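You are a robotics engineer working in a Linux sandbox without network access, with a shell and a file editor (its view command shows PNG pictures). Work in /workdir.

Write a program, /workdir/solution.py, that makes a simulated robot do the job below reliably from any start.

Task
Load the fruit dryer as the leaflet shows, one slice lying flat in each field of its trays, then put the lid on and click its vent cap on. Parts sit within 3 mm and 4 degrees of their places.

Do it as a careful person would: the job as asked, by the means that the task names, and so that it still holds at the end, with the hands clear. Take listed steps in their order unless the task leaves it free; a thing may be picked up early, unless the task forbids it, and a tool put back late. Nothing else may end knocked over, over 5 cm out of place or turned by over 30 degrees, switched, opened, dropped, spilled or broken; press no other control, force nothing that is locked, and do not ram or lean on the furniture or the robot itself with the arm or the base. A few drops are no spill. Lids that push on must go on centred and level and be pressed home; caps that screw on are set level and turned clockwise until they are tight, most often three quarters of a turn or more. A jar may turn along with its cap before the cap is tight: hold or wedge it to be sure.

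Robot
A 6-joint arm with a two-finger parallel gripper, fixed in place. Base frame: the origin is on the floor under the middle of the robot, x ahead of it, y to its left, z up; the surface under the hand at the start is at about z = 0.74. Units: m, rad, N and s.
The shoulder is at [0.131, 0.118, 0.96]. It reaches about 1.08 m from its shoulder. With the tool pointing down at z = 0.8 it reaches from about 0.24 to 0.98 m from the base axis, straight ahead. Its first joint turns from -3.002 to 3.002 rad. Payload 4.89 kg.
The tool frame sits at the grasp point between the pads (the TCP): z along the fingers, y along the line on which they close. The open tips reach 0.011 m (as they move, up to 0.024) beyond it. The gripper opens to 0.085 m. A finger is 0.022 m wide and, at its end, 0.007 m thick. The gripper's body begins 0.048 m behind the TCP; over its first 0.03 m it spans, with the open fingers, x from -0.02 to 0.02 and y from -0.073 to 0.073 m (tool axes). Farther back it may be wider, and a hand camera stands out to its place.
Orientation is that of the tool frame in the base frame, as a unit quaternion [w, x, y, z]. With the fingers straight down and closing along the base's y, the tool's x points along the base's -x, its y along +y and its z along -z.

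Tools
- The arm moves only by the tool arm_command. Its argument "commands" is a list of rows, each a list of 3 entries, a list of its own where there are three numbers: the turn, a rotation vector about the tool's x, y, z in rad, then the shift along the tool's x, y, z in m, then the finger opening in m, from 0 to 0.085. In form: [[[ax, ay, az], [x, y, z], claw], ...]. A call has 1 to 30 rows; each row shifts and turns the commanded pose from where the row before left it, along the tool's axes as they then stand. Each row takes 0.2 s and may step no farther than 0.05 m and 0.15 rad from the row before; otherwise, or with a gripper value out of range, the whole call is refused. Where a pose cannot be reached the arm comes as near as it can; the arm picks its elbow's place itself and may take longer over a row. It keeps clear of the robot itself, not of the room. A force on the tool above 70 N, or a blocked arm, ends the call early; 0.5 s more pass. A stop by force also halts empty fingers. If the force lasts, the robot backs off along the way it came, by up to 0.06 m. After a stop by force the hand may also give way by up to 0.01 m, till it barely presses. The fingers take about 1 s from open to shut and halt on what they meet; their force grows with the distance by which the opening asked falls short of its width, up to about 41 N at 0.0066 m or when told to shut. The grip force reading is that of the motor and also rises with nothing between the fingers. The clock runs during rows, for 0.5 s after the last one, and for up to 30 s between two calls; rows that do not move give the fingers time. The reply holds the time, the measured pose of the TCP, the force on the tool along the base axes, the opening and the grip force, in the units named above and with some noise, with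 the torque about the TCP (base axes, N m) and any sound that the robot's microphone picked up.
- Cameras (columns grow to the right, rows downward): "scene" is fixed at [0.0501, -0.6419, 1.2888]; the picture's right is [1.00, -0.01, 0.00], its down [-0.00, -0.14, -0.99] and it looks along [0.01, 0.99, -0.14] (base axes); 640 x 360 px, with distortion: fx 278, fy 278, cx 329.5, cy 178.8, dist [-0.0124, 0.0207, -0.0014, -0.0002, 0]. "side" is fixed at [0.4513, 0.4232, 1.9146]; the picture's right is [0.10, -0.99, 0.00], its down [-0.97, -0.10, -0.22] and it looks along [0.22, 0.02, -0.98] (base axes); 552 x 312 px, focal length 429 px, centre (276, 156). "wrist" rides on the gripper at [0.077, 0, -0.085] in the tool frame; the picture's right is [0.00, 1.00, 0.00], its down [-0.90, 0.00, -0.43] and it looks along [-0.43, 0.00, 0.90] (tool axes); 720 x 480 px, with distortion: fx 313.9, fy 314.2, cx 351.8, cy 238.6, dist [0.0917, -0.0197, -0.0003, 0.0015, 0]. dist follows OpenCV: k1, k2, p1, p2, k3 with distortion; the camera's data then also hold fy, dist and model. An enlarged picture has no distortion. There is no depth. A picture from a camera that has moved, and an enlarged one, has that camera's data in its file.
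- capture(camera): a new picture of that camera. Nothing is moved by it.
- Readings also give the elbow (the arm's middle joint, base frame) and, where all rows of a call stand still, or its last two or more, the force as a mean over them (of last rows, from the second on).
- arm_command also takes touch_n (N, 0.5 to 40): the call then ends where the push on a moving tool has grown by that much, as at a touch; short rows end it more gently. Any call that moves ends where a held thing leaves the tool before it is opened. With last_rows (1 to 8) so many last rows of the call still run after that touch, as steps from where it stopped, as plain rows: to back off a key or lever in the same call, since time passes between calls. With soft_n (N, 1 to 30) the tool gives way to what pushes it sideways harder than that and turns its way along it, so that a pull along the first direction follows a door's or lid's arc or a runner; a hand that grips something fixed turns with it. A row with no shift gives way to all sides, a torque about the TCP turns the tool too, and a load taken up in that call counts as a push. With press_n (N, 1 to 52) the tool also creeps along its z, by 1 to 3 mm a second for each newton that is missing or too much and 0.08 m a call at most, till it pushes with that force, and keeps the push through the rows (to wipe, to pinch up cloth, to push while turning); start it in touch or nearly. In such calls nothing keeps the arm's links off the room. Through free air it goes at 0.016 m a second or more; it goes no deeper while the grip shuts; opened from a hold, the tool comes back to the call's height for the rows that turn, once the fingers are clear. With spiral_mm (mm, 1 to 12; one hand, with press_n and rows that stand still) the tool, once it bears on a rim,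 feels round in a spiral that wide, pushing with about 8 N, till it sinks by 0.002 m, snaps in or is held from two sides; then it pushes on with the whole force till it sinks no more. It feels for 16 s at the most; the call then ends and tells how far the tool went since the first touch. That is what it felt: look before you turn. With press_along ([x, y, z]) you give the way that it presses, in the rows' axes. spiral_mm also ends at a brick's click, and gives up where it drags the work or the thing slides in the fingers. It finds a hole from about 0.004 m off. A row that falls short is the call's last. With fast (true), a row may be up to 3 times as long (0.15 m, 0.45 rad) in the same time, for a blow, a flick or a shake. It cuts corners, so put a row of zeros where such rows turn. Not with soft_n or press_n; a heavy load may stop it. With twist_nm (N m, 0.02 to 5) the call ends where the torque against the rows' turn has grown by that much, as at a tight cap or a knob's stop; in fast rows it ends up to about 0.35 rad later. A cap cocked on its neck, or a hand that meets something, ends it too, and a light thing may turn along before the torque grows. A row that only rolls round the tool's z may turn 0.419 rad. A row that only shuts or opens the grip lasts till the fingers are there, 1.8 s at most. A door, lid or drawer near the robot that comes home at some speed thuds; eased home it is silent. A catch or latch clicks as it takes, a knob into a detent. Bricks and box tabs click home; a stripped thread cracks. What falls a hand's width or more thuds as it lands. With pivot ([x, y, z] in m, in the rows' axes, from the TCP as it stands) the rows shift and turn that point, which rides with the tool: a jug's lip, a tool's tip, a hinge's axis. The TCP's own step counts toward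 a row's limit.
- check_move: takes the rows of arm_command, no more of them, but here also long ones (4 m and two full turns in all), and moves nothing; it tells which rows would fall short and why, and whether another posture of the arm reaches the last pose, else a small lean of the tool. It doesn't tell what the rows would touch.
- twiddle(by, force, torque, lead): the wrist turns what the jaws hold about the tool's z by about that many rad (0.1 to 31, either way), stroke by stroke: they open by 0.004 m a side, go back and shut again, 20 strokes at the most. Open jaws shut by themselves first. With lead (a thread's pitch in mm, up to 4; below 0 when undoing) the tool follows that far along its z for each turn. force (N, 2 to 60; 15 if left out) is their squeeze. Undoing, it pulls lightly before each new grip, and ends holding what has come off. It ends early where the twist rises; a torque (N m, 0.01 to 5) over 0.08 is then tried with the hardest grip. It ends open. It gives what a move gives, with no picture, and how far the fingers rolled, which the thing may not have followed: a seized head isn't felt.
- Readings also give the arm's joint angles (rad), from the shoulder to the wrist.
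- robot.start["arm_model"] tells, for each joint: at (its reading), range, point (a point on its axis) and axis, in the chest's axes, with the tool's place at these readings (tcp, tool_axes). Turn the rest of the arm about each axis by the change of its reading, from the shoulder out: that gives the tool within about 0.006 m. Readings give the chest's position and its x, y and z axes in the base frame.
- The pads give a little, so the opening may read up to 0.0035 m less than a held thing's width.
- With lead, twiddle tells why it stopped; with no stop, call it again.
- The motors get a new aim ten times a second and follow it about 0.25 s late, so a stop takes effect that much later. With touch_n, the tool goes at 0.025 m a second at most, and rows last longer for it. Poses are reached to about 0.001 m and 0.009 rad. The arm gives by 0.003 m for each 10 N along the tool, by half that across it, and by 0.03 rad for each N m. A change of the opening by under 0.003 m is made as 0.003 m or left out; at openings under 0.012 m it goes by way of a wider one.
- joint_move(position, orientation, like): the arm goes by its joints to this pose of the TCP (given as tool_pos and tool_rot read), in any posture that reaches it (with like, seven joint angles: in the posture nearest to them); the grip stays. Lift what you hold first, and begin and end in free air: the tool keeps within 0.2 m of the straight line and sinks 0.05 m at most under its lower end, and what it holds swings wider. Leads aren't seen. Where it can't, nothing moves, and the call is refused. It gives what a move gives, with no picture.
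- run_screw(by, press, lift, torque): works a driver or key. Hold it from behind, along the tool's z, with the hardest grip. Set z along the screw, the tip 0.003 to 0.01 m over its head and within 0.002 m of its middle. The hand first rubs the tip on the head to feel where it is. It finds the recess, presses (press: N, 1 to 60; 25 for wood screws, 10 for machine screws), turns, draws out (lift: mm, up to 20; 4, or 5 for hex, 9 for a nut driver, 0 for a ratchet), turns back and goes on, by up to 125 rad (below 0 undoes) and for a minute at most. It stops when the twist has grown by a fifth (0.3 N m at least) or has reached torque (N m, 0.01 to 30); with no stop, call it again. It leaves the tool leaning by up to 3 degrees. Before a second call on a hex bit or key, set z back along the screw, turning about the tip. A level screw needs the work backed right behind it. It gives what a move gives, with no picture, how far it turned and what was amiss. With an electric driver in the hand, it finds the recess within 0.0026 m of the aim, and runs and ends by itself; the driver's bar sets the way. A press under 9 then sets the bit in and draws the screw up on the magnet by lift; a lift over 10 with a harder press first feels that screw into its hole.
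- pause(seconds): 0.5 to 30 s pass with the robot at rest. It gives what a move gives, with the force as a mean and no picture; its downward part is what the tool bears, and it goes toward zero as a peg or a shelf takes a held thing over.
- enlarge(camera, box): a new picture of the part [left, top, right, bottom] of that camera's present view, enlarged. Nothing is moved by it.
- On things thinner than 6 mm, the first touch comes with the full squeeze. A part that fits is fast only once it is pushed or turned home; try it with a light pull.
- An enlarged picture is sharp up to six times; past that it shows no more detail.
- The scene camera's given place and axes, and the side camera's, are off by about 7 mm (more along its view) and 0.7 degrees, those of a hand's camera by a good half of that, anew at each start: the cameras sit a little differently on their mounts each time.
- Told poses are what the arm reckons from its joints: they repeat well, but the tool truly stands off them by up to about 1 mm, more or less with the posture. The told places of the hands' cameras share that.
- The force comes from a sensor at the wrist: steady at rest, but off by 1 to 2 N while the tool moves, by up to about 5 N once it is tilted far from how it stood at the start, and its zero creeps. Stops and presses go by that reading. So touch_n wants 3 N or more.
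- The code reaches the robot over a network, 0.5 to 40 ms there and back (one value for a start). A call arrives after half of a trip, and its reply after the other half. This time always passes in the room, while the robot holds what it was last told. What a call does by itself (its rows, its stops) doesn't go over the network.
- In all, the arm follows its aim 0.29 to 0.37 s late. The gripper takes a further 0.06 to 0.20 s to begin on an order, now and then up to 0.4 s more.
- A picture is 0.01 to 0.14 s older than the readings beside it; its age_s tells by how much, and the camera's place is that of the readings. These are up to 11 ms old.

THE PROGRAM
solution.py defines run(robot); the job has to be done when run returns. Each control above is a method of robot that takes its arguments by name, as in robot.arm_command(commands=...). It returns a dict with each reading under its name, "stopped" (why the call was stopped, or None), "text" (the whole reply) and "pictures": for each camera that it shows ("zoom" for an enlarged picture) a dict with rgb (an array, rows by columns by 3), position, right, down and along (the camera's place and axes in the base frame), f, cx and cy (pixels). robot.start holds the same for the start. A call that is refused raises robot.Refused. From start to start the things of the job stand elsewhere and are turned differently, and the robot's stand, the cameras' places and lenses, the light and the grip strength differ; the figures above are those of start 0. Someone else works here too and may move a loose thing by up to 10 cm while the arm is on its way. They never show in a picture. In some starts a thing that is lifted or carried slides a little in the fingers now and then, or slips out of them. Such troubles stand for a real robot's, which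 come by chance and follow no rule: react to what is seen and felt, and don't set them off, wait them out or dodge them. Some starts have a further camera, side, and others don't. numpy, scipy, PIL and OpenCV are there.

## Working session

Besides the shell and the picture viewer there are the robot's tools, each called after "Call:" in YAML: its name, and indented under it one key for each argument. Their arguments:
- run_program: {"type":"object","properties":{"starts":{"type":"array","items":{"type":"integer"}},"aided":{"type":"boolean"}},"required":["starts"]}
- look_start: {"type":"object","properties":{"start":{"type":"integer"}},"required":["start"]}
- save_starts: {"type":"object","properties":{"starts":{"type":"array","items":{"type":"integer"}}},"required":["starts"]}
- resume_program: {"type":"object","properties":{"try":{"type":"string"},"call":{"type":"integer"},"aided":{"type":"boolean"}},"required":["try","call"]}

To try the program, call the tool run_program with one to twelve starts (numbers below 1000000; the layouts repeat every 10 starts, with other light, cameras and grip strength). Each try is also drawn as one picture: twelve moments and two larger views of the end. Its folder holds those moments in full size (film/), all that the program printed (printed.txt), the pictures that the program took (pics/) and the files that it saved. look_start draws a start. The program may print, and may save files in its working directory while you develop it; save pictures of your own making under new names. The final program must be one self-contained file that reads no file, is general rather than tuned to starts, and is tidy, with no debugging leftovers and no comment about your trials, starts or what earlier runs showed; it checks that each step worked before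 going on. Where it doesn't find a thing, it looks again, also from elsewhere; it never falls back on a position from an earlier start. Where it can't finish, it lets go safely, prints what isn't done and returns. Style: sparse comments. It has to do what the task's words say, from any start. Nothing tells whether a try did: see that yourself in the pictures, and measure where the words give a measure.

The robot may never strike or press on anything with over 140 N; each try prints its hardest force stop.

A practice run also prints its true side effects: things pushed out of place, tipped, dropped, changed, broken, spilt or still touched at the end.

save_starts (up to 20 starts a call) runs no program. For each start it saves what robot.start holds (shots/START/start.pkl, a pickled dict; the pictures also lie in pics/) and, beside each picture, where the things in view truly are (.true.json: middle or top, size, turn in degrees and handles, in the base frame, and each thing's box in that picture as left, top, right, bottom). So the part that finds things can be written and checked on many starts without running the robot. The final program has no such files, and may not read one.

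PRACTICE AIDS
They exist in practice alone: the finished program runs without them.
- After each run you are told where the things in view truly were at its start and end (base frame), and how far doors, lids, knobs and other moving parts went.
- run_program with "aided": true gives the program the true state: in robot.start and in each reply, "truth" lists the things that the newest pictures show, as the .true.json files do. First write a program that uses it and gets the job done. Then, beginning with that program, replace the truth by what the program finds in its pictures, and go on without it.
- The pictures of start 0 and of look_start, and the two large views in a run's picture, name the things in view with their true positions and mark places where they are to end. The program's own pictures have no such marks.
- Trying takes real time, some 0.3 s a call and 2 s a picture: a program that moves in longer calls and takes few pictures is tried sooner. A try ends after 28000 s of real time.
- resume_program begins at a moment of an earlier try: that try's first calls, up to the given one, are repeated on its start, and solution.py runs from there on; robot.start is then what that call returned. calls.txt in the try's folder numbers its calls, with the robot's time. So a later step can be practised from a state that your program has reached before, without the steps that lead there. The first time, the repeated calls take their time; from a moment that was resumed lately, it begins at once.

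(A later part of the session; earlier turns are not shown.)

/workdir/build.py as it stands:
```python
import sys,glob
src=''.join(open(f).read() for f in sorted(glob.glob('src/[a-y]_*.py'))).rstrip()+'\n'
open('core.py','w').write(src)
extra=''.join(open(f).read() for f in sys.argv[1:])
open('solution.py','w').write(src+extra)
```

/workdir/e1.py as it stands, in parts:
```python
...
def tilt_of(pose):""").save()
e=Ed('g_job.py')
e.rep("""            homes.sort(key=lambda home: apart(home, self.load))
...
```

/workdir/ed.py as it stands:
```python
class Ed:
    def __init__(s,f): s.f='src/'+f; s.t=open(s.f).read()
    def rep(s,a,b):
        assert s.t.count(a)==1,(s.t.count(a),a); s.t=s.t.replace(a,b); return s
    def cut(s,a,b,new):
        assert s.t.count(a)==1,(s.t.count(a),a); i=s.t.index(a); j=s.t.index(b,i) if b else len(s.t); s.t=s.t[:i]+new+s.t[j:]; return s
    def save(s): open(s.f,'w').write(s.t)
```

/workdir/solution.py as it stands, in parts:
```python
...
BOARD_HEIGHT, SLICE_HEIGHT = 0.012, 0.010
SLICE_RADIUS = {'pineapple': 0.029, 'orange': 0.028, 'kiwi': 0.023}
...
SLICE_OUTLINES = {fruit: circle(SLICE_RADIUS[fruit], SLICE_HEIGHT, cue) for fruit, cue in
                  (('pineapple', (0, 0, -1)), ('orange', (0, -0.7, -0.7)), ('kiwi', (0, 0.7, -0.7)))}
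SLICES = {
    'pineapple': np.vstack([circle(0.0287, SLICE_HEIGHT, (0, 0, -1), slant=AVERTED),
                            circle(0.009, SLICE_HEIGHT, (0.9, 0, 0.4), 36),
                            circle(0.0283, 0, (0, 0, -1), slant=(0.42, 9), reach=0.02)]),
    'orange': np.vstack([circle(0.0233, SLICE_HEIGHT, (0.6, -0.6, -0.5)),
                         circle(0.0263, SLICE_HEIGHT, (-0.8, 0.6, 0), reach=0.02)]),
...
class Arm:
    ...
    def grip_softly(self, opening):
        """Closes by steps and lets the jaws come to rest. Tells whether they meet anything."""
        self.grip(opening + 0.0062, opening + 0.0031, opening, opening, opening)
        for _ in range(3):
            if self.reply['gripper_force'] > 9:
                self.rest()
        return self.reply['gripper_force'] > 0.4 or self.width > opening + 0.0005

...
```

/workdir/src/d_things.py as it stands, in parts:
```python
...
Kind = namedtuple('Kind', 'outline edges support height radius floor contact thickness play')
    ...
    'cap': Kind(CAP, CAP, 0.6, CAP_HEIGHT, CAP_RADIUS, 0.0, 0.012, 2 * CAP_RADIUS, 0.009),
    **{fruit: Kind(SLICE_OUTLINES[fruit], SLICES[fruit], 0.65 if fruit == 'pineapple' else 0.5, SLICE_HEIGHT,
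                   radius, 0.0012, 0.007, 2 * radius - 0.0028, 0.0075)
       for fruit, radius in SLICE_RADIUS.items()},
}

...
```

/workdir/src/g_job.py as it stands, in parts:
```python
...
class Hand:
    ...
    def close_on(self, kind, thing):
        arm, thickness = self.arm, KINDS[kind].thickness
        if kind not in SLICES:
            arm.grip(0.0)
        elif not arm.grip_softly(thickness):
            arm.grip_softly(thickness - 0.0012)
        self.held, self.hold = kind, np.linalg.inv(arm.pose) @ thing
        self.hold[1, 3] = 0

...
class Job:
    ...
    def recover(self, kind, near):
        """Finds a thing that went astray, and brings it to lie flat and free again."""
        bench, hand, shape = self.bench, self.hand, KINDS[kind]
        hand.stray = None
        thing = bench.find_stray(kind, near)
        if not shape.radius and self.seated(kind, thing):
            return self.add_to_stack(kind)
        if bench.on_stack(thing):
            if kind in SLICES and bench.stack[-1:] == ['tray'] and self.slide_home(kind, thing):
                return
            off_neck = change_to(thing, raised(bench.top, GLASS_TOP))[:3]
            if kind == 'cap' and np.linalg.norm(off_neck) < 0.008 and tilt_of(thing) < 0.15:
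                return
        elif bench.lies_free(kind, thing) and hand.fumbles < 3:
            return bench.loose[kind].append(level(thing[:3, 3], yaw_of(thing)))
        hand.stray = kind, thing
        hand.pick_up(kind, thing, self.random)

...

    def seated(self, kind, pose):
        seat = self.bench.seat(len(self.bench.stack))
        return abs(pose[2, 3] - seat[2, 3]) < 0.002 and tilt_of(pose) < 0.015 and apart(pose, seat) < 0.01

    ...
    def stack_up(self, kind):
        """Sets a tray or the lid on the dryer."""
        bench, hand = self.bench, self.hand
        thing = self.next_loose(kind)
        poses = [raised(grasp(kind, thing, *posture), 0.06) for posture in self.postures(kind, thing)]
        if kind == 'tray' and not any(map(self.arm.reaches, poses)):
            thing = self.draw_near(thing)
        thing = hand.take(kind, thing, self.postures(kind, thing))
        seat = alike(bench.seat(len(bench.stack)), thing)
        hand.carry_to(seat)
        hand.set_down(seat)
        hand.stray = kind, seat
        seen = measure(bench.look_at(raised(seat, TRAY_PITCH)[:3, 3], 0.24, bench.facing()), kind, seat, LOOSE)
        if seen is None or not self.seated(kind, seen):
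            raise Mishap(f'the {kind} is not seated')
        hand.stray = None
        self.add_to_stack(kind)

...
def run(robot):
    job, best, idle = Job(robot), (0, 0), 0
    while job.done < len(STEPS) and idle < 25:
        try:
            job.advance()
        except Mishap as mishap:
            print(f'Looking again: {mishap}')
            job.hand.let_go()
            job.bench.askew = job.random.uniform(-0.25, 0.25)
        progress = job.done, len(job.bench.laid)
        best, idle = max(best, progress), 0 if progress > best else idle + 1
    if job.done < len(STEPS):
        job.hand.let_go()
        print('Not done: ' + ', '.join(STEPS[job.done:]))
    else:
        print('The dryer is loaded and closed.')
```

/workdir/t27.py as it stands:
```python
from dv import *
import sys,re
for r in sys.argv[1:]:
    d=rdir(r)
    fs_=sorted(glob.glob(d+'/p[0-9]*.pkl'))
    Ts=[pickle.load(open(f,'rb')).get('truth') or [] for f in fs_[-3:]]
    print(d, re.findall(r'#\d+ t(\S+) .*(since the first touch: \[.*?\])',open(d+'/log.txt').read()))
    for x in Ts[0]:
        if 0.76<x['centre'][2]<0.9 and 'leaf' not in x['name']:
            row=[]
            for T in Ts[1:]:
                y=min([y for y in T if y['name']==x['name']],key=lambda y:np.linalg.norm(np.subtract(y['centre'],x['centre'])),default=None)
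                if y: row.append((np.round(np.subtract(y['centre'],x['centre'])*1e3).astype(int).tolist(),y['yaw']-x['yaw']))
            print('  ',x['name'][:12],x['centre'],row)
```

Call:
run_program:
  starts: [13,15,3,4,6,7]
  aided: true

```text
start 13: the program ran to its end; ended at 967 s after 465 calls; force stops 0; side effects: none; picture: runs/027_start13/film.png
truly, at the start (base frame, m): fruit dryer base middle [0.76, 0.44, 0.771], turned -90.0 degrees; drying tray middle [0.584, 0.721, 0.756], turned -91.0 degrees; pineapple ring middle [0.76, 0.258, 0.757], turned -90.0 degrees; pineapple ring middle [0.676, 0.174, 0.757], turned -23.0 degrees; pineapple ring middle [0.508, 0.091, 0.757], turned 44.0 degrees; pineapple ring middle [0.76, 0.09, 0.757], turned 111.0 degrees; pineapple ring middle [0.592, 0.258, 0.757], turned 178.0 degrees; pineapple ring middle [0.508, 0.175, 0.757], turned -115.0 degrees; drying tray middle [0.778, 0.713, 0.756], turned -84.0 degrees; orange slice middle [0.676, 0.09, 0.757], turned -90.0 degrees; orange slice middle [0.508, 0.259, 0.757], turned -23.0 degrees; orange slice middle [0.76, 0.174, 0.757], turned 44.0 degrees; kiwi slice middle [0.676, 0.258, 0.757], turned 111.0 degrees; kiwi slice middle [0.592, 0.09, 0.757], turned 178.0 degrees; kiwi slice middle [0.592, 0.174, 0.757], turned -115.0 degrees; dryer lid middle [0.57, 0.441, 0.758], turned -89.0 degrees
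truly, at the end (base frame, m): fruit dryer base middle [0.761, 0.44, 0.771], turned -90.0 degrees; drying tray middle [0.766, 0.44, 0.814], turned -90.0 degrees; pineapple ring middle [0.729, 0.366, 0.812], turned -108.0 degrees; pineapple ring middle [0.728, 0.44, 0.812], turned -27.0 degrees; pineapple ring middle [0.806, 0.514, 0.812], turned 45.0 degrees; pineapple ring middle [0.806, 0.367, 0.812], turned 107.0 degrees; pineapple ring middle [0.806, 0.441, 0.812], turned 176.0 degrees; pineapple ring middle [0.726, 0.514, 0.812], turned -115.0 degrees; drying tray middle [0.767, 0.441, 0.842], turned -90.0 degrees; orange slice middle [0.807, 0.441, 0.84], turned -104.0 degrees; orange slice middle [0.806, 0.516, 0.84], turned -35.0 degrees; orange slice middle [0.808, 0.367, 0.84], turned 30.0 degrees; kiwi slice middle [0.729, 0.366, 0.84], turned 40.0 degrees; kiwi slice middle [0.728, 0.513, 0.84], turned 171.0 degrees; kiwi slice middle [0.728, 0.44, 0.84], turned -129.0 degrees; dryer lid middle [0.767, 0.441, 0.872], turned -90.0 degrees
Looking again: the pineapple does not lie in the fingers as it should
Looking again: the tray is not where it was
Looking again: the tray does not lie in the fingers as it should
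Looking again: the kiwi does not lie in the fingers as it should
Looking again: the orange does not lie in the fingers as it should
Looking again: the kiwi does not lie in the fingers as it should
Looking again: the cap does not lie in the fingers as it should
The dryer is loaded and closed.
calls {'pic': 156, 'call': 465} real 1205 cpu 143

start 15: the program ran to its end; ended at 967 s after 489 calls; force stops 0; side effects: none; picture: runs/027_start15/film.png
truly, at the start (base frame, m): fruit dryer base middle [0.769, 0.424, 0.771], turned -89.0 degrees; drying tray middle [0.571, 0.698, 0.756], turned -91.0 degrees; pineapple ring middle [0.791, 0.241, 0.757], turned -90.0 degrees; pineapple ring middle [0.707, 0.157, 0.757], turned -23.0 degrees; pineapple ring middle [0.539, 0.073, 0.757], turned 44.0 degrees; pineapple ring middle [0.791, 0.073, 0.757], turned 111.0 degrees; pineapple ring middle [0.623, 0.241, 0.757], turned 178.0 degrees; pineapple ring middle [0.539, 0.157, 0.757], turned -115.0 degrees; drying tray middle [0.77, 0.707, 0.756], turned -92.0 degrees; orange slice middle [0.707, 0.073, 0.757], turned -90.0 degrees; orange slice middle [0.539, 0.241, 0.757], turned -23.0 degrees; orange slice middle [0.791, 0.157, 0.757], turned 44.0 degrees; kiwi slice middle [0.707, 0.241, 0.757], turned 111.0 degrees; kiwi slice middle [0.623, 0.073, 0.757], turned 178.0 degrees; kiwi slice middle [0.623, 0.157, 0.757], turned -115.0 degrees; dryer lid middle [0.575, 0.436, 0.758], turned -86.0 degrees
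truly, at the end (base frame, m): fruit dryer base middle [0.765, 0.425, 0.771], turned -88.0 degrees; drying tray middle [0.77, 0.425, 0.814], turned -88.0 degrees; pineapple ring middle [0.811, 0.353, 0.812], turned 74.0 degrees; pineapple ring middle [0.731, 0.423, 0.812], turned -8.0 degrees; pineapple ring middle [0.806, 0.502, 0.812], turned 59.0 degrees; pineapple ring middle [0.735, 0.351, 0.812], turned 124.0 degrees; pineapple ring middle [0.81, 0.427, 0.812], turned -168.0 degrees; pineapple ring middle [0.728, 0.497, 0.812], turned -100.0 degrees; drying tray middle [0.77, 0.426, 0.842], turned -88.0 degrees; orange slice middle [0.808, 0.428, 0.84], turned -88.0 degrees; orange slice middle [0.805, 0.501, 0.84], turned -6.0 degrees; orange slice middle [0.812, 0.355, 0.84], turned 46.0 degrees; kiwi slice middle [0.734, 0.351, 0.84], turned -146.0 degrees; kiwi slice middle [0.73, 0.425, 0.84], turned 177.0 degrees; kiwi slice middle [0.727, 0.498, 0.84], turned -113.0 degrees; dryer lid middle [0.77, 0.426, 0.872], turned -88.0 degrees
Looking again: the tray does not lie in the fingers as it should
Looking again: the tray does not lie in the fingers as it should
Looking again: the pineapple does not lie in the fingers as it should
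Looking again: the pineapple does not lie in the fingers as it should
Looking again: the pineapple does not lie in the fingers as it should
Looking again: the tray is not where it was
Looking again: the kiwi does not lie in the fingers as it should
Looking again: the orange does not lie in the fingers as it should
Looking again: the lid does not lie in the fingers as it should
The dryer is loaded and closed.
calls {'pic': 166, 'call': 489} real 1180 cpu 147

start 3: the program ran to its end; ended at 713 s after 348 calls; force stops 0; side effects: none; picture: runs/027_start3/film.png
truly, at the start (base frame, m): fruit dryer base middle [0.761, 0.44, 0.771], turned -90.0 degrees; drying tray middle [0.585, 0.72, 0.756], turned -91.0 degrees; pineapple ring middle [0.761, 0.258, 0.757], turned -90.0 degrees; pineapple ring middle [0.676, 0.174, 0.757], turned -23.0 degrees; pineapple ring middle [0.508, 0.09, 0.757], turned 44.0 degrees; pineapple ring middle [0.76, 0.09, 0.757], turned 111.0 degrees; pineapple ring middle [0.593, 0.258, 0.757], turned 178.0 degrees; pineapple ring middle [0.508, 0.174, 0.757], turned -115.0 degrees; drying tray middle [0.778, 0.713, 0.756], turned -84.0 degrees; orange slice middle [0.676, 0.09, 0.757], turned -90.0 degrees; orange slice middle [0.509, 0.258, 0.757], turned -23.0 degrees; orange slice middle [0.76, 0.174, 0.757], turned 44.0 degrees; kiwi slice middle [0.677, 0.258, 0.757], turned 111.0 degrees; kiwi slice middle [0.592, 0.09, 0.757], turned 178.0 degrees; kiwi slice middle [0.592, 0.174, 0.757], turned -115.0 degrees; dryer lid middle [0.57, 0.441, 0.758], turned -89.0 degrees
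truly, at the end (base frame, m): fruit dryer base middle [0.761, 0.44, 0.771], turned -90.0 degrees; drying tray middle [0.765, 0.44, 0.814], turned -90.0 degrees; pineapple ring middle [0.726, 0.367, 0.812], turned -104.0 degrees; pineapple ring middle [0.727, 0.441, 0.812], turned -23.0 degrees; pineapple ring middle [0.805, 0.515, 0.812], turned 44.0 degrees; pineapple ring middle [0.803, 0.367, 0.812], turned 111.0 degrees; pineapple ring middle [0.804, 0.44, 0.812], turned 178.0 degrees; pineapple ring middle [0.726, 0.515, 0.812], turned -115.0 degrees; drying tray middle [0.765, 0.44, 0.842], turned -90.0 degrees; orange slice middle [0.804, 0.366, 0.84], turned -100.0 degrees; orange slice middle [0.805, 0.514, 0.84], turned -16.0 degrees; orange slice middle [0.804, 0.441, 0.84], turned 57.0 degrees; kiwi slice middle [0.726, 0.367, 0.84], turned 124.0 degrees; kiwi slice middle [0.728, 0.513, 0.84], turned -171.0 degrees; kiwi slice middle [0.726, 0.441, 0.84], turned -102.0 degrees; dryer lid middle [0.766, 0.44, 0.872], turned -90.0 degrees
Looking again: the tray is not where it was
Looking again: the tray does not lie in the fingers as it should
Looking again: the orange does not lie in the fingers as it should
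Looking again: the cap does not lie in the fingers as it should
The dryer is loaded and closed.
calls {'pic': 114, 'call': 348} real 902 cpu 82

start 4: the program ran to its end; ended at 1013 s after 500 calls; force stops 0; side effects: none; picture: runs/027_start4/film.png
truly, at the start (base frame, m): fruit dryer base middle [0.767, 0.432, 0.771], turned -86.0 degrees; drying tray middle [0.565, 0.716, 0.756], turned -90.0 degrees; pineapple ring middle [0.798, 0.245, 0.757], turned -90.0 degrees; pineapple ring middle [0.714, 0.161, 0.757], turned -23.0 degrees; pineapple ring middle [0.545, 0.079, 0.757], turned 44.0 degrees; pineapple ring middle [0.797, 0.077, 0.757], turned 111.0 degrees; pineapple ring middle [0.63, 0.246, 0.757], turned 178.0 degrees; pineapple ring middle [0.546, 0.163, 0.757], turned -115.0 degrees; drying tray middle [0.768, 0.692, 0.756], turned -92.0 degrees; orange slice middle [0.713, 0.077, 0.757], turned -90.0 degrees; orange slice middle [0.546, 0.247, 0.757], turned -23.0 degrees; orange slice middle [0.798, 0.161, 0.757], turned 44.0 degrees; kiwi slice middle [0.714, 0.245, 0.757], turned 111.0 degrees; kiwi slice middle [0.629, 0.078, 0.757], turned 178.0 degrees; kiwi slice middle [0.63, 0.162, 0.757], turned -115.0 degrees; dryer lid middle [0.568, 0.445, 0.758], turned -91.0 degrees
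truly, at the end (base frame, m): fruit dryer base middle [0.767, 0.432, 0.771], turned -86.0 degrees; drying tray middle [0.772, 0.432, 0.814], turned -86.0 degrees; pineapple ring middle [0.738, 0.355, 0.812], turned -95.0 degrees; pineapple ring middle [0.733, 0.429, 0.812], turned -14.0 degrees; pineapple ring middle [0.805, 0.508, 0.812], turned 51.0 degrees; pineapple ring middle [0.815, 0.361, 0.812], turned 120.0 degrees; pineapple ring middle [0.81, 0.436, 0.812], turned -174.0 degrees; pineapple ring middle [0.727, 0.503, 0.812], turned -106.0 degrees; drying tray middle [0.772, 0.432, 0.842], turned -86.0 degrees; orange slice middle [0.816, 0.361, 0.84], turned -96.0 degrees; orange slice middle [0.804, 0.508, 0.84], turned -32.0 degrees; orange slice middle [0.81, 0.435, 0.84], turned 31.0 degrees; kiwi slice middle [0.737, 0.354, 0.84], turned 28.0 degrees; kiwi slice middle [0.727, 0.503, 0.84], turned 172.0 degrees; kiwi slice middle [0.731, 0.429, 0.84], turned -160.0 degrees; dryer lid middle [0.771, 0.432, 0.872], turned -86.0 degrees
Looking again: the pineapple does not lie in the fingers as it should
Looking again: the pineapple does not lie in the fingers as it should
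Looking again: the tray is not where it was
Looking again: the kiwi does not lie in the fingers as it should
Looking again: the orange does not lie in the fingers as it should
Looking again: the kiwi does not lie in the fingers as it should
Looking again: the orange does not lie in the fingers as it should
Looking again: the cap does not lie in the fingers as it should
The dryer is loaded and closed.
calls {'pic': 172, 'call': 500} real 1250 cpu 148

start 6: the program ran to its end; ended at 766 s after 387 calls; force stops 0; side effects: none; picture: runs/027_start6/film.png
truly, at the start (base frame, m): fruit dryer base middle [0.775, 0.456, 0.771], turned -89.0 degrees; drying tray middle [0.566, 0.722, 0.756], turned -89.0 degrees; pineapple ring middle [0.815, 0.261, 0.757], turned -90.0 degrees; pineapple ring middle [0.73, 0.178, 0.757], turned -23.0 degrees; pineapple ring middle [0.562, 0.096, 0.757], turned 44.0 degrees; pineapple ring middle [0.814, 0.093, 0.757], turned 111.0 degrees; pineapple ring middle [0.647, 0.263, 0.757], turned 178.0 degrees; pineapple ring middle [0.562, 0.18, 0.757], turned -115.0 degrees; drying tray middle [0.774, 0.714, 0.756], turned -89.0 degrees; orange slice middle [0.73, 0.094, 0.757], turned -90.0 degrees; orange slice middle [0.563, 0.264, 0.757], turned -23.0 degrees; orange slice middle [0.814, 0.177, 0.757], turned 44.0 degrees; kiwi slice middle [0.731, 0.262, 0.757], turned 111.0 degrees; kiwi slice middle [0.646, 0.095, 0.757], turned 178.0 degrees; kiwi slice middle [0.646, 0.179, 0.757], turned -115.0 degrees; dryer lid middle [0.579, 0.448, 0.758], turned -93.0 degrees
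truly, at the end (base frame, m): fruit dryer base middle [0.775, 0.456, 0.771], turned -89.0 degrees; drying tray middle [0.78, 0.457, 0.814], turned -89.0 degrees; pineapple ring middle [0.822, 0.384, 0.812], turned -94.0 degrees; pineapple ring middle [0.743, 0.456, 0.812], turned -29.0 degrees; pineapple ring middle [0.818, 0.532, 0.812], turned 43.0 degrees; pineapple ring middle [0.743, 0.382, 0.812], turned 107.0 degrees; pineapple ring middle [0.819, 0.458, 0.812], turned -84.0 degrees; pineapple ring middle [0.74, 0.529, 0.812], turned -116.0 degrees; drying tray middle [0.78, 0.457, 0.842], turned -89.0 degrees; orange slice middle [0.82, 0.458, 0.84], turned -88.0 degrees; orange slice middle [0.817, 0.533, 0.84], turned -23.0 degrees; orange slice middle [0.822, 0.385, 0.84], turned 42.0 degrees; kiwi slice middle [0.744, 0.382, 0.84], turned 113.0 degrees; kiwi slice middle [0.739, 0.53, 0.84], turned 178.0 degrees; kiwi slice middle [0.741, 0.456, 0.84], turned -113.0 degrees; dryer lid middle [0.78, 0.457, 0.872], turned -89.0 degrees
Looking again: the pineapple does not lie in the fingers as it should
Looking again: the tray is not where it was
Looking again: the tray does not lie in the fingers as it should
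Looking again: the orange does not lie in the fingers as it should
Looking again: the cap does not lie in the fingers as it should
The dryer is loaded and closed.
calls {'pic': 129, 'call': 387} real 971 cpu 97

start 7: the program ran to its end; ended at 864 s after 414 calls; force stops 0; side effects: none; picture: runs/027_start7/film.png
truly, at the start (base frame, m): fruit dryer base middle [0.763, 0.455, 0.771], turned -92.0 degrees; drying tray middle [0.558, 0.717, 0.756], turned -93.0 degrees; pineapple ring middle [0.762, 0.255, 0.757], turned -87.0 degrees; pineapple ring middle [0.683, 0.167, 0.757], turned -20.0 degrees; pineapple ring middle [0.52, 0.073, 0.757], turned 47.0 degrees; pineapple ring middle [0.772, 0.088, 0.757], turned 114.0 degrees; pineapple ring middle [0.594, 0.246, 0.757], turned -179.0 degrees; pineapple ring middle [0.515, 0.157, 0.757], turned -112.0 degrees; drying tray middle [0.775, 0.72, 0.756], turned -89.0 degrees; orange slice middle [0.688, 0.083, 0.757], turned -87.0 degrees; orange slice middle [0.511, 0.241, 0.757], turned -20.0 degrees; orange slice middle [0.767, 0.172, 0.757], turned 47.0 degrees; kiwi slice middle [0.678, 0.251, 0.757], turned 114.0 degrees; kiwi slice middle [0.604, 0.078, 0.757], turned -179.0 degrees; kiwi slice middle [0.599, 0.162, 0.757], turned -112.0 degrees; dryer lid middle [0.566, 0.454, 0.758], turned -91.0 degrees
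truly, at the end (base frame, m): fruit dryer base middle [0.761, 0.454, 0.771], turned -93.0 degrees; drying tray middle [0.765, 0.454, 0.814], turned -93.0 degrees; pineapple ring middle [0.8, 0.379, 0.812], turned -87.0 degrees; pineapple ring middle [0.728, 0.456, 0.812], turned -21.0 degrees; pineapple ring middle [0.808, 0.526, 0.812], turned 46.0 degrees; pineapple ring middle [0.723, 0.382, 0.812], turned 114.0 degrees; pineapple ring middle [0.805, 0.452, 0.812], turned -180.0 degrees; pineapple ring middle [0.729, 0.53, 0.812], turned -113.0 degrees; drying tray middle [0.765, 0.454, 0.842], turned -93.0 degrees; orange slice middle [0.803, 0.453, 0.84], turned -93.0 degrees; orange slice middle [0.806, 0.527, 0.84], turned -30.0 degrees; orange slice middle [0.8, 0.379, 0.84], turned 43.0 degrees; kiwi slice middle [0.722, 0.383, 0.84], turned 110.0 degrees; kiwi slice middle [0.73, 0.531, 0.84], turned 171.0 degrees; kiwi slice middle [0.725, 0.457, 0.84], turned -116.0 degrees; dryer lid middle [0.765, 0.455, 0.872], turned -93.0 degrees
Looking again: the tray is not where it was
Looking again: the tray is out of reach
Looking again: the tray does not lie in the fingers as it should
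Looking again: the tray does not lie in the fingers as it should
Looking again: the tray does not lie in the fingers as it should
Looking again: the orange does not lie in the fingers as it should
Looking again: the cap does not lie in the fingers as it should
The dryer is loaded and closed.
calls {'pic': 138, 'call': 414} real 1070 cpu 135
```

```bash
cd /workdir; cat res.py; python res.py 27; python t27.py 27; grep -n -B12 -A8 "tray is out of reach" runs/027_start7/log.txt | cut -c1-170 | head -60
```

```text
"""Checks the last truth of each aided try against the leaflet."""
import sys,glob,os,re
from dv import *
for d in sorted(glob.glob(f'runs/{int(sys.argv[1]):03d}_start*')):
    L=open(d+'/log.txt').read()
    T=pickle.load(open(sorted(glob.glob(d+'/p[0-9]*.pkl'))[-1],'rb')).get('truth') or []
    trays=[x for x in T if x['name']=='drying tray']; errs=[]
    for x in T:
        if any(f in x['name'] for f in SLICES) and trays:
            t=min(trays,key=lambda t:abs(t['centre'][2]-0.002-x['centre'][2])); P=level(t['centre'],np.radians(t['yaw']))
            errs.append(round(1e3*min(np.hypot(*(carry(P,(*p,0))-x['centre'])[:2]) for p in BACK_ROW+FRONT_ROW),1))
    W={}
    for k,w,f in re.findall(r'> close_on  (pine|kiwi|oran).*\n.* w (\S+) (\S+)',L): W.setdefault(k,[]).append(float(f))
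    print(d[5:],'errs',len(errs),sorted(errs)[-3:],'hunts',L.count('HUNT'),'pick',L.count('> pick_up'),'nudge',L.count('> nudge'),'snap',L.count('heard: snap'),'thud',L.count('thud'),'left',L.count('left the tool'),'grip',{k:(min(v),max(v)) for k,v in W.items()})
027_start13 errs 12 [np.float64(2.0), np.float64(2.0), np.float64(2.0)] hunts 11 pick 2 nudge 4 snap 1 thud 0 left 2 grip {'pine': (2.2, 7.4), 'kiwi': (0.7, 1.3), 'oran': (2.1, 4.1)}
027_start15 errs 12 [np.float64(1.7), np.float64(1.7), np.float64(1.9)] hunts 11 pick 1 nudge 5 snap 1 thud 1 left 4 grip {'pine': (2.8, 6.8), 'kiwi': (0.5, 4.8), 'oran': (2.2, 3.5)}
027_start3 errs 12 [np.float64(1.4), np.float64(1.4), np.float64(2.2)] hunts 4 pick 0 nudge 1 snap 1 thud 1 left 1 grip {'pine': (1.2, 6.3), 'kiwi': (0.6, 1.5), 'oran': (1.6, 3.2)}
027_start4 errs 12 [np.float64(1.8), np.float64(1.9), np.float64(2.1)] hunts 14 pick 2 nudge 5 snap 1 thud 1 left 3 grip {'pine': (1.8, 6.2), 'kiwi': (0.9, 1.0), 'oran': (1.6, 2.9)}
027_start6 errs 12 [np.float64(1.7), np.float64(2.0), np.float64(2.2)] hunts 6 pick 1 nudge 1 snap 1 thud 0 left 1 grip {'pine': (0.8, 6.8), 'kiwi': (1.2, 1.6), 'oran': (2.8, 4.1)}
027_start7 errs 12 [np.float64(1.4), np.float64(1.9), np.float64(2.1)] hunts 8 pick 2 nudge 1 snap 1 thud 0 left 2 grip {'pine': (1.5, 4.6), 'kiwi': (0.7, 1.1), 'oran': (2.4, 3.1)}
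runs/027_start3 [('703.2', 'since the first touch: [-0.0005, 0.0001, -0.0156]')]
   fruit dryer  [0.761, 0.44, 0.771] [([0, 0, 0], 0.0), ([0, 0, 0], 0.0)]
   drying tray [0.765, 0.44, 0.814] [([0, 0, 0], 0.0), ([0, 0, 0], 0.0)]
   pineapple ri [0.726, 0.367, 0.812] [([0, 0, 0], 0.0), ([0, 0, 0], 0.0)]
   pineapple ri [0.726, 0.441, 0.812] [([0, 0, 0], 0.0), ([1, 0, 0], 0.0)]
   pineapple ri [0.804, 0.515, 0.812] [([0, 0, 0], 0.0), ([1, 0, 0], 0.0)]
   pineapple ri [0.803, 0.367, 0.812] [([0, 0, 0], 0.0), ([0, 0, 0], 0.0)]
   pineapple ri [0.804, 0.44, 0.812] [([0, 0, 0], 0.0), ([0, 0, 0], 0.0)]
   pineapple ri [0.726, 0.515, 0.812] [([0, 0, 0], 0.0), ([0, 0, 0], 0.0)]
   drying tray [0.764, 0.441, 0.842] [([0, 0, 0], 0.0), ([1, -1, 0], 0.0)]
   orange slice [0.803, 0.366, 0.84] [([0, 0, 0], 0.0), ([1, 0, 0], 0.0)]
   orange slice [0.804, 0.514, 0.84] [([0, 0, 0], 0.0), ([1, 0, 0], 0.0)]
   orange slice [0.803, 0.441, 0.84] [([0, 0, 0], 0.0), ([1, 0, 0], 0.0)]
   kiwi slice [0.725, 0.367, 0.84] [([0, 0, 0], 0.0), ([1, 0, 0], 0.0)]
   kiwi slice [0.727, 0.513, 0.84] [([0, 0, 0], 0.0), ([1, 0, 0], 0.0)]
   kiwi slice [0.725, 0.441, 0.84] [([0, 0, 0], 0.0), ([1, 0, 0], 0.0)]
   dryer lid [0.765, 0.44, 0.872] [([0, 0, 0], 0.0), ([1, 0, 0], 0.0)]
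990-    fit V44 84 [0.7211 0.3747 0.8074 y0.0 t0.0] -> [0.7219 0.3697 0.8074 y0.0 t0.0] sup 0.06 sp 0.18
991-    fit V44 84 [0.7291 0.4507 0.8074 y0.0 t0.0] -> [0.7303 0.4508 0.8074 y0.0 t0.0] sup 0.00 sp 0.19
992-    fit V44 84 [0.7331 0.5247 0.8074 y0.0 t0.0] -> [0.7334 0.5198 0.8074 y0.0 t0.0] sup 0.04 sp 0.38
993-    fit V44 84 [0.8031 0.5207 0.8074 y0.0 t0.0] -> [0.7979 0.5190 0.8074 y-0.0 t0.0] sup 0.08 sp 0.30
994-    fit V44 84 [0.7951 0.3747 0.8074 y0.0 t0.0] -> [0.7905 0.3715 0.8074 y-0.0 t0.0] sup 0.06 sp 0.34
995-    fit V44 84 [0.8131 0.5287 0.8074 y0.0 t0.0] -> [0.8165 0.5314 0.8074 y-0.0 t0.0] sup 0.07 sp 0.67
996-    fit V44 84 [0.7231 0.5327 0.8074 y0.0 t0.0] -> [0.7204 0.5375 0.8074 y0.0 t0.0] sup 0.04 sp 0.25
997-< fill = True
998-> stack_up  tray
999-  > next_loose  tray
1000-  < next_loose = [0.7745 0.7187 0.7402 y90.5 t0.0]
1001-  > wall_grasp  [0.7745 0.7187 0.7402 y90.5 t0.0] ([0.092, 0.0299, 0.0]) (([0.7641 0.4537 0.7404 y-92.9 t0.0] 0.1180 0.0820) ([0.7641 0.4537 0.7984 y-92.9 t0.0] 0.11
1002:  ! wall_grasp Mishap('the tray is out of reach')
1003-  > wall_grasp  [0.7745 0.7187 0.7402 y90.5 t0.0] ([0.0722, 0.0507, 0.0]) (([0.7641 0.4537 0.7404 y-92.9 t0.0] 0.1180 0.0820) ([0.7641 0.4537 0.7984 y-92.9 t0.0] 0.1
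1004:  ! wall_grasp Mishap('the tray is out of reach')
1005-  > wall_grasp  [0.7745 0.7187 0.7402 y90.5 t0.0] ([0.079, -0.0162, 0.0]) (([0.7641 0.4537 0.7404 y-92.9 t0.0] 0.1180 0.0820) ([0.7641 0.4537 0.7984 y-92.9 t0.0] 0.1
1006-  < wall_grasp = [0.6968 0.6304 0.7791 y90.5 t169.0]
1007-  SHOVE [ 0.079 -0.016  0.   ]
1008-  #129 t266.8 n15 [0.696, 0.6299, 0.8296] F [0.3, -0.6, 0.9] w 0.0252 0.1
1009-    #130 t270.3 n14 [0.6959, 0.6293, 0.7792] F [-0.1, -0.2, 0.5] w 0.0252 0.0
1010-  < lower  [0.6968 0.6304 0.7791 y90.5 t169.0] = 0.0001
1011-  #131 t271.8 n1 [0.6959, 0.6292, 0.779] F [0.0, -0.8, 0.4] w 0.0068 27.8
1012-  #132 t273.7 n6 [0.7742, 0.6139, 0.7789] F [-1.9, 0.4, 1.1] w 0.0068 28.0
--
1027-    #139 PIC 46
1028-    #140 t288.6 n10 [0.6931, 0.6324, 1.0887] F [0.6, -1.1, 0.2] w 0.0853 0.1
1029-    #141 PIC 47
1030-    #142 t291.2 n9 [0.5641, 0.7668, 1.0287] F [1.8, -0.7, 1.8] w 0.0853 0.1
1031-    #143 PIC 48
1032-    #144 t294.0 n9 [0.6935, 0.632, 1.0891] F [0.3, 0.0, 0.7] w 0.0853 0.1
1033-    #145 PIC 49
1034-    HUNT tray [46, 47, 48, 49] [0.8375 0.7045 0.7357 y90.8 t2.8] 0.5931570522910863 marks [[0.35, 0.73, 0.43, 0.72], [0.0, 0.0, 0.0, 0.0]] truth (0.0039 (0.8390 0.70
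1035-  < find_stray = [0.8375 0.7045 0.7357 y90.8 t2.8]
1036-  > lies_free  tray [0.8375 0.7045 0.7357 y90.8 t2.8]
1037-  < lies_free = False
1038-  > pick_up  tray [0.8375 0.7045 0.7357 y90.8 t2.8] 
1039:  ! pick_up Mishap('the tray is out of reach')
1040:! recover Mishap('the tray is out of reach')
1041-> let_go 
1042-  #146 t306.0 n1 [0.6934, 0.6321, 1.0891] F [0.2, 0.0, 0.6] w 0.0853 0.1
1043-  #147 t306.9 n1 [0.6934, 0.6321, 1.0891] F [0.2, -0.3, 0.7] w 0.0853 0.1
1044-> recover  tray [0.8375 0.7045 0.7357 y90.8 t2.8]
1045-  > find_stray  tray [0.8375 0.7045 0.7357 y90.8 t2.8]
1046-    #148 t309.2 n7 [0.8263, 0.5278, 1.0593] F [-0.2, 0.0, 1.0] w 0.0853 0.1
1047-    #149 PIC 50
1048-    #150 t311.8 n9 [0.7177, 0.645, 1.0828] F [0.6, -0.9, 1.2] w 0.0853 0.1
```

View /workdir/runs/027_start15/film.png

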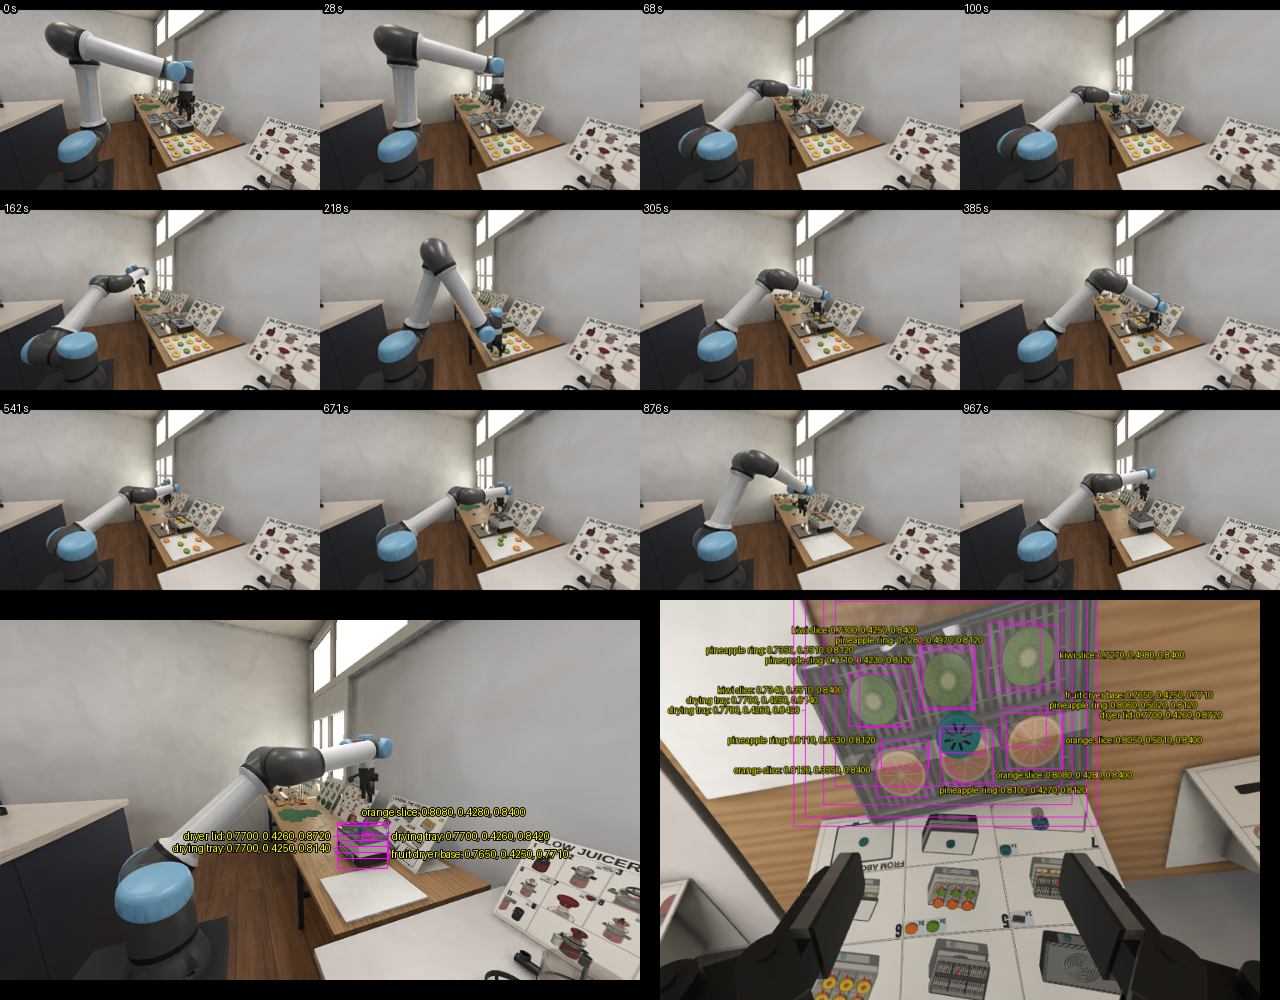

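```bash
cd /workdir && for d in runs/027_* runs/026_*; do echo -n "$d "; python - $d <<'E'
import sys,re
L=open(sys.argv[1]+'/log.txt').read()
print([(w[3:],f,f2) for w,f,f2 in re.findall(r'> close_on  pine.*\n.* w (\S+) (\S+).*\n(?:.*\n){1,8}?.*#\d+ t.* w \S+ (\S+)',L)])
E
done; grep -A14 "> close_on  pine" runs/027_start13/log.txt | grep -E "close_on|#" | cut -c1-130 | head -40
```

```text
runs/027_start13 [('567', '7.4', '6.9'), ('564', '3.6', '3.7'), ('559', '2.8', '0.1'), ('572', '5.6', '5.8'), ('564', '3.7', '3.3'), ('559', '2.2', '2.8'), ('567', '7.4', '6.6'), ('572', '4.8', '5.1')]
runs/027_start15 [('564', '3.5', '3.3'), ('571', '5.6', '5.2'), ('571', '4.4', '4.9'), ('571', '5.1', '5.0'), ('561', '2.8', '3.1'), ('571', '6.8', '0.1'), ('564', '3.7', '0.1'), ('568', '6.4', '0.0'), ('568', '5.6', '6.2')]
runs/027_start3 [('571', '6.3', '6.2'), ('569', '3.2', '3.1'), ('559', '1.2', '1.4'), ('569', '3.8', '3.9'), ('569', '5.3', '5.7'), ('571', '5.6', '5.4')]
runs/027_start4 [('569', '4.6', '0.1'), ('565', '3.2', '3.6'), ('565', '4.0', '0.1'), ('572', '6.2', '5.8'), ('569', '5.3', '4.9'), ('562', '1.8', '2.3'), ('572', '5.1', '4.3'), ('565', '2.5', '2.6'), ('569', '4.5', '4.7')]
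runs/027_start6 [('571', '4.5', '5.2'), ('568', '0.8', '2.6'), ('564', '2.6', '0.0'), ('571', '5.7', '5.7'), ('564', '3.1', '2.8'), ('561', '1.4', '1.2'), ('571', '6.8', '6.1'), ('564', '3.7', '3.9')]
runs/027_start7 [('572', '4.5', '4.5'), ('572', '4.4', '4.1'), ('564', '1.5', '1.8'), ('572', '4.6', '4.3'), ('564', '3.5', '3.0'), ('567', '3.1', '3.4')]
runs/026_start1 [('573', '7.0', '6.3'), ('563', '3.6', '4.2'), ('56', '3.5', '3.2'), ('579', '1.3', '4.0'), ('57', '5.6', '5.7'), ('573', '6.1', '6.4')]
runs/026_start13 [('572', '5.8', '5.4'), ('556', '1.7', '1.7'), ('567', '4.5', '3.7'), ('567', '4.3', '2.4'), ('567', '6.8', '6.6'), ('564', '3.9', '3.4'), ('567', '5.9', '6.0'), ('572', '5.3', '0.0'), ('572', '1.7', '5.7'), ('559', '1.8', '0.0'), ('567', '6.7', '0.1'), ('559', '2.4', '2.1'), ('567', '4.4', '5.3')]
runs/026_start15 [('568', '6.4', '0.1'), ('561', '1.9', '2.2'), ('568', '5.5', '6.3'), ('558', '1.6', '1.6'), ('568', '4.8', '4.7'), ('561', '2.6', '0.1'), ('568', '6.7', '6.9'), ('568', '5.9', '6.3')]
runs/026_start2 [('567', '6.7', '6.1'), ('564', '2.8', '0.0'), ('572', '5.1', '4.9'), ('567', '6.7', '6.4'), ('567', '3.9', '1.5'), ('572', '6.6', '6.9'), ('559', '1.3', '0.6'), ('567', '6.4', '6.6')]
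runs/026_start5 [('572', '5.3', '5.7'), ('564', '3.0', '3.2'), ('564', '1.2', '1.5'), ('564', '5.1', '5.1'), ('568', '5.4', '5.5'), ('572', '5.0', '5.1')]
runs/026_start8 [('572', '5.9', '5.4'), ('565', '2.2', '0.0'), ('572', '4.4', '6.2'), ('569', '4.5', '0.0'), ('572', '5.3', '5.1'), ('569', '3.5', '3.1'), ('572', '4.7', '0.0'), ('562', '1.2', '1.2'), ('572', '4.8', '4.7'), ('565', '1.5', '1.1'), ('572', '5.2', '4.4'), ('569', '6.2', '5.6')]
      > close_on  pineapple [0.5084 0.0904 0.7522 y45.1 t0.0]
        #48 t94.4 n5 [0.5075, 0.0901, 0.7746] F [-0.3, 0.0, 0.3] w 0.0567 7.4
        #49 PIC 21
      #50 t100.3 n26 [0.8052, 0.5134, 0.8692] F [0.0, -0.1, 0.5] w 0.0567 6.9
        #51 PIC 22
      > close_on  pineapple [0.5082 0.1740 0.7525 y45.0 t0.0]
        #61 t121.7 n5 [0.509, 0.1746, 0.7745] F [-0.2, -0.1, 0.4] w 0.0564 3.6
        #62 PIC 25
      #63 t127.7 n26 [0.7279, 0.5136, 0.8685] F [-0.8, -0.6, -0.1] w 0.0564 3.7
        #64 PIC 26
      > close_on  pineapple [0.5924 0.2582 0.7522 y45.0 t0.0]
        #80 t160.8 n5 [0.5916, 0.258, 0.7745] F [-0.2, -0.8, 0.1] w 0.0559 2.8
        #81 PIC 30
      #82 t163.5 n10 [0.636, 0.2964, 0.8688] F [0.0, -0.3, -0.2] w 0.072 0.1
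      #83 t164.8 n1 [0.636, 0.2964, 0.8688] F [-0.1, -0.3, -0.2] w 0.0549 0.1
        #84 PIC 31
    > close_on  pineapple [0.6377 0.2944 0.7513 y-149.2 t1.1]
      #99 t208.8 n5 [0.6378, 0.2996, 0.7738] F [-0.4, -0.6, 1.4] w 0.0572 5.6
      #100 PIC 37
      #101 t213.6 n20 [0.5092, 0.1803, 0.8062] F [0.0, -0.6, 0.1] w 0.0572 5.8
        #102 t217.4 n14 [0.5098, 0.1802, 0.7741] F [-0.1, -0.9, 1.0] w 0.0572 5.6 stopped in row 14: the force on the tool changed
        #103 t218.7 n1 [0.5098, 0.1802, 0.7741] F [-0.4, -0.8, 0.6] w 0.0697 0.2
        #104 t220.1 n4 [0.5091, 0.1802, 0.8087] F [-0.5, -0.8, -0.5] w 0.0697 0.0
      > close_on  pineapple [0.5099 0.1741 0.7527 y48.9 t0.0]
        #120 t258.1 n5 [0.5103, 0.174, 0.7747] F [-0.2, -0.6, 0.6] w 0.0564 3.7
        #121 PIC 44
      #122 t263.3 n22 [0.8055, 0.4395, 0.8664] F [-0.8, -1.1, -0.1] w 0.0564 3.3
        #123 PIC 45
      > close_on  pineapple [0.6765 0.1740 0.7522 y49.4 t0.0]
        #133 t285.1 n5 [0.6767, 0.1737, 0.7743] F [-0.5, -0.4, 0.1] w 0.0559 2.2
        #134 PIC 48
      #135 t290.2 n21 [0.7274, 0.4398, 0.8677] F [0.0, -1.0, -0.1] w 0.0559 2.8
        #136 PIC 49
      > close_on  pineapple [0.7606 0.0899 0.7521 y49.4 t0.0]
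        #146 t311.7 n5 [0.7599, 0.0897, 0.774] F [-0.3, -0.2, 0.6] w 0.0567 7.4
        #147 PIC 52
      #148 t316.7 n21 [0.805, 0.3662, 0.8681] F [-0.5, -1.0, -0.4] w 0.0567 6.6
        #149 PIC 53
      > close_on  pineapple [0.7606 0.2577 0.7523 y63.7 t0.0]
        #159 t338.9 n5 [0.7602, 0.2575, 0.7747] F [-0.3, -0.4, 0.1] w 0.0572 4.8
```

```bash
cd /workdir && python - <<'E'
from ed import Ed
Ed('d_things.py').rep("""    **{fruit: Kind(SLICE_OUTLINES[fruit], SLICES[fruit], 0.65 if fruit == 'pineapple' else 0.5, SLICE_HEIGHT,
                   radius, 0.0012, 0.007, 2 * radius - 0.0028, 0.0075)
       for fruit, radius in SLICE_RADIUS.items()},
""","""    **{fruit: Kind(SLICE_OUTLINES[fruit], SLICES[fruit], support, SLICE_HEIGHT, SLICE_RADIUS[fruit],
                   0.0012, 0.007, 2 * SLICE_RADIUS[fruit] - squeeze, 0.0075)
       for fruit, support, squeeze in (('pineapple', 0.65, 0.0026), ('orange', 0.5, 0.0028), ('kiwi', 0.5, 0.0028))},
""").save()
Ed('g_job.py').rep("arm.grip_softly(thickness - 0.0012)","arm.grip_softly(thickness - 0.001)").save()
E
python build.py; awk 'length>120{print FILENAME": "FNR}' solution.py; python - <<'E'
import ast,re,collections
src=open('/workdir/solution.py').read(); tree=ast.parse(src)
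names=set()
for n in ast.walk(tree):
    if isinstance(n,(ast.FunctionDef,ast.ClassDef)): names.add(n.name)
    elif isinstance(n,ast.Name) and isinstance(n.ctx,ast.Store): names.add(n.id)
    elif isinstance(n,ast.Attribute) and isinstance(n.ctx,ast.Store): names.add(n.attr)
    elif isinstance(n,ast.alias): names.add(n.asname or n.name)
    elif isinstance(n,ast.arg): names.add(n.arg)
for n in sorted(names):
    if len(re.findall(r'\b'+n+r'\b',src))<2: print('unused',n)
for f in ast.walk(tree):
    if isinstance(f,ast.FunctionDef):
        st={n.id for n in ast.walk(f) if isinstance(n,ast.Name) and isinstance(n.ctx,ast.Store)}|{a.arg for a in f.args.args}
        ld={n.id for n in ast.walk(f) if isinstance(n,ast.Name) and isinstance(n.ctx,ast.Load)}
        if st-ld-{'_','self'}: print(f.name,st-ld)
E
python -m pyflakes solution.py 2>&1 | head -3; python -m pycodestyle --max-line-length=120 solution.py 2>&1 | head; grep -n -B3 "^# ------\|^class \|^def " solution.py | awk -F'[-:]' '0' ; python - <<'E'
L=open('/workdir/solution.py').read().split('\n')
for i,l in enumerate(L):
    if l.startswith(('class ','def ','# -----')) and not (L[i-1]=='' and L[i-2]=='') and not (L[i-1]=='' and L[i-2].startswith('# ---')): print(i+1,l)
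E
```

```text
seated {'kind'}
python3.13: No module named pyflakes
python3.13: No module named pycodestyle
951 # ---------------------------------------------------------------- the table
1195 # ---------------------------------------------------------------- the hand
```

```bash
cd /workdir && python - <<'E'
from ed import Ed
Ed('g_job.py').rep("def seated(self, kind, pose):","def seated(self, pose):").rep("self.seated(kind, thing)","self.seated(thing)").rep("self.seated(kind, seen)","self.seated(seen)").rep("        except Mishap as mishap:\n            print(f'Looking","        except (Mishap, ValueError) as mishap:\n            print(f'Looking").save()
import glob
for f in glob.glob('src/*.py'):
    s=open(f).read(); open(f,'w').write(s.strip('\n')+'\n\n\n')
E
python build.py; python - <<'E'
L=open('/workdir/solution.py').read().split('\n')
for i,l in enumerate(L):
    if l.startswith(('class ','def ','# -----')) and not (L[i-1]=='' and L[i-2]=='' and L[i-3]!='') and not (L[i-1]=='' and L[i-2].startswith('# ---')): print(i+1,l)
E
python build.py dbg.py && python -c "import solution" && rm -f log.txt
```

```text
(no output)
```

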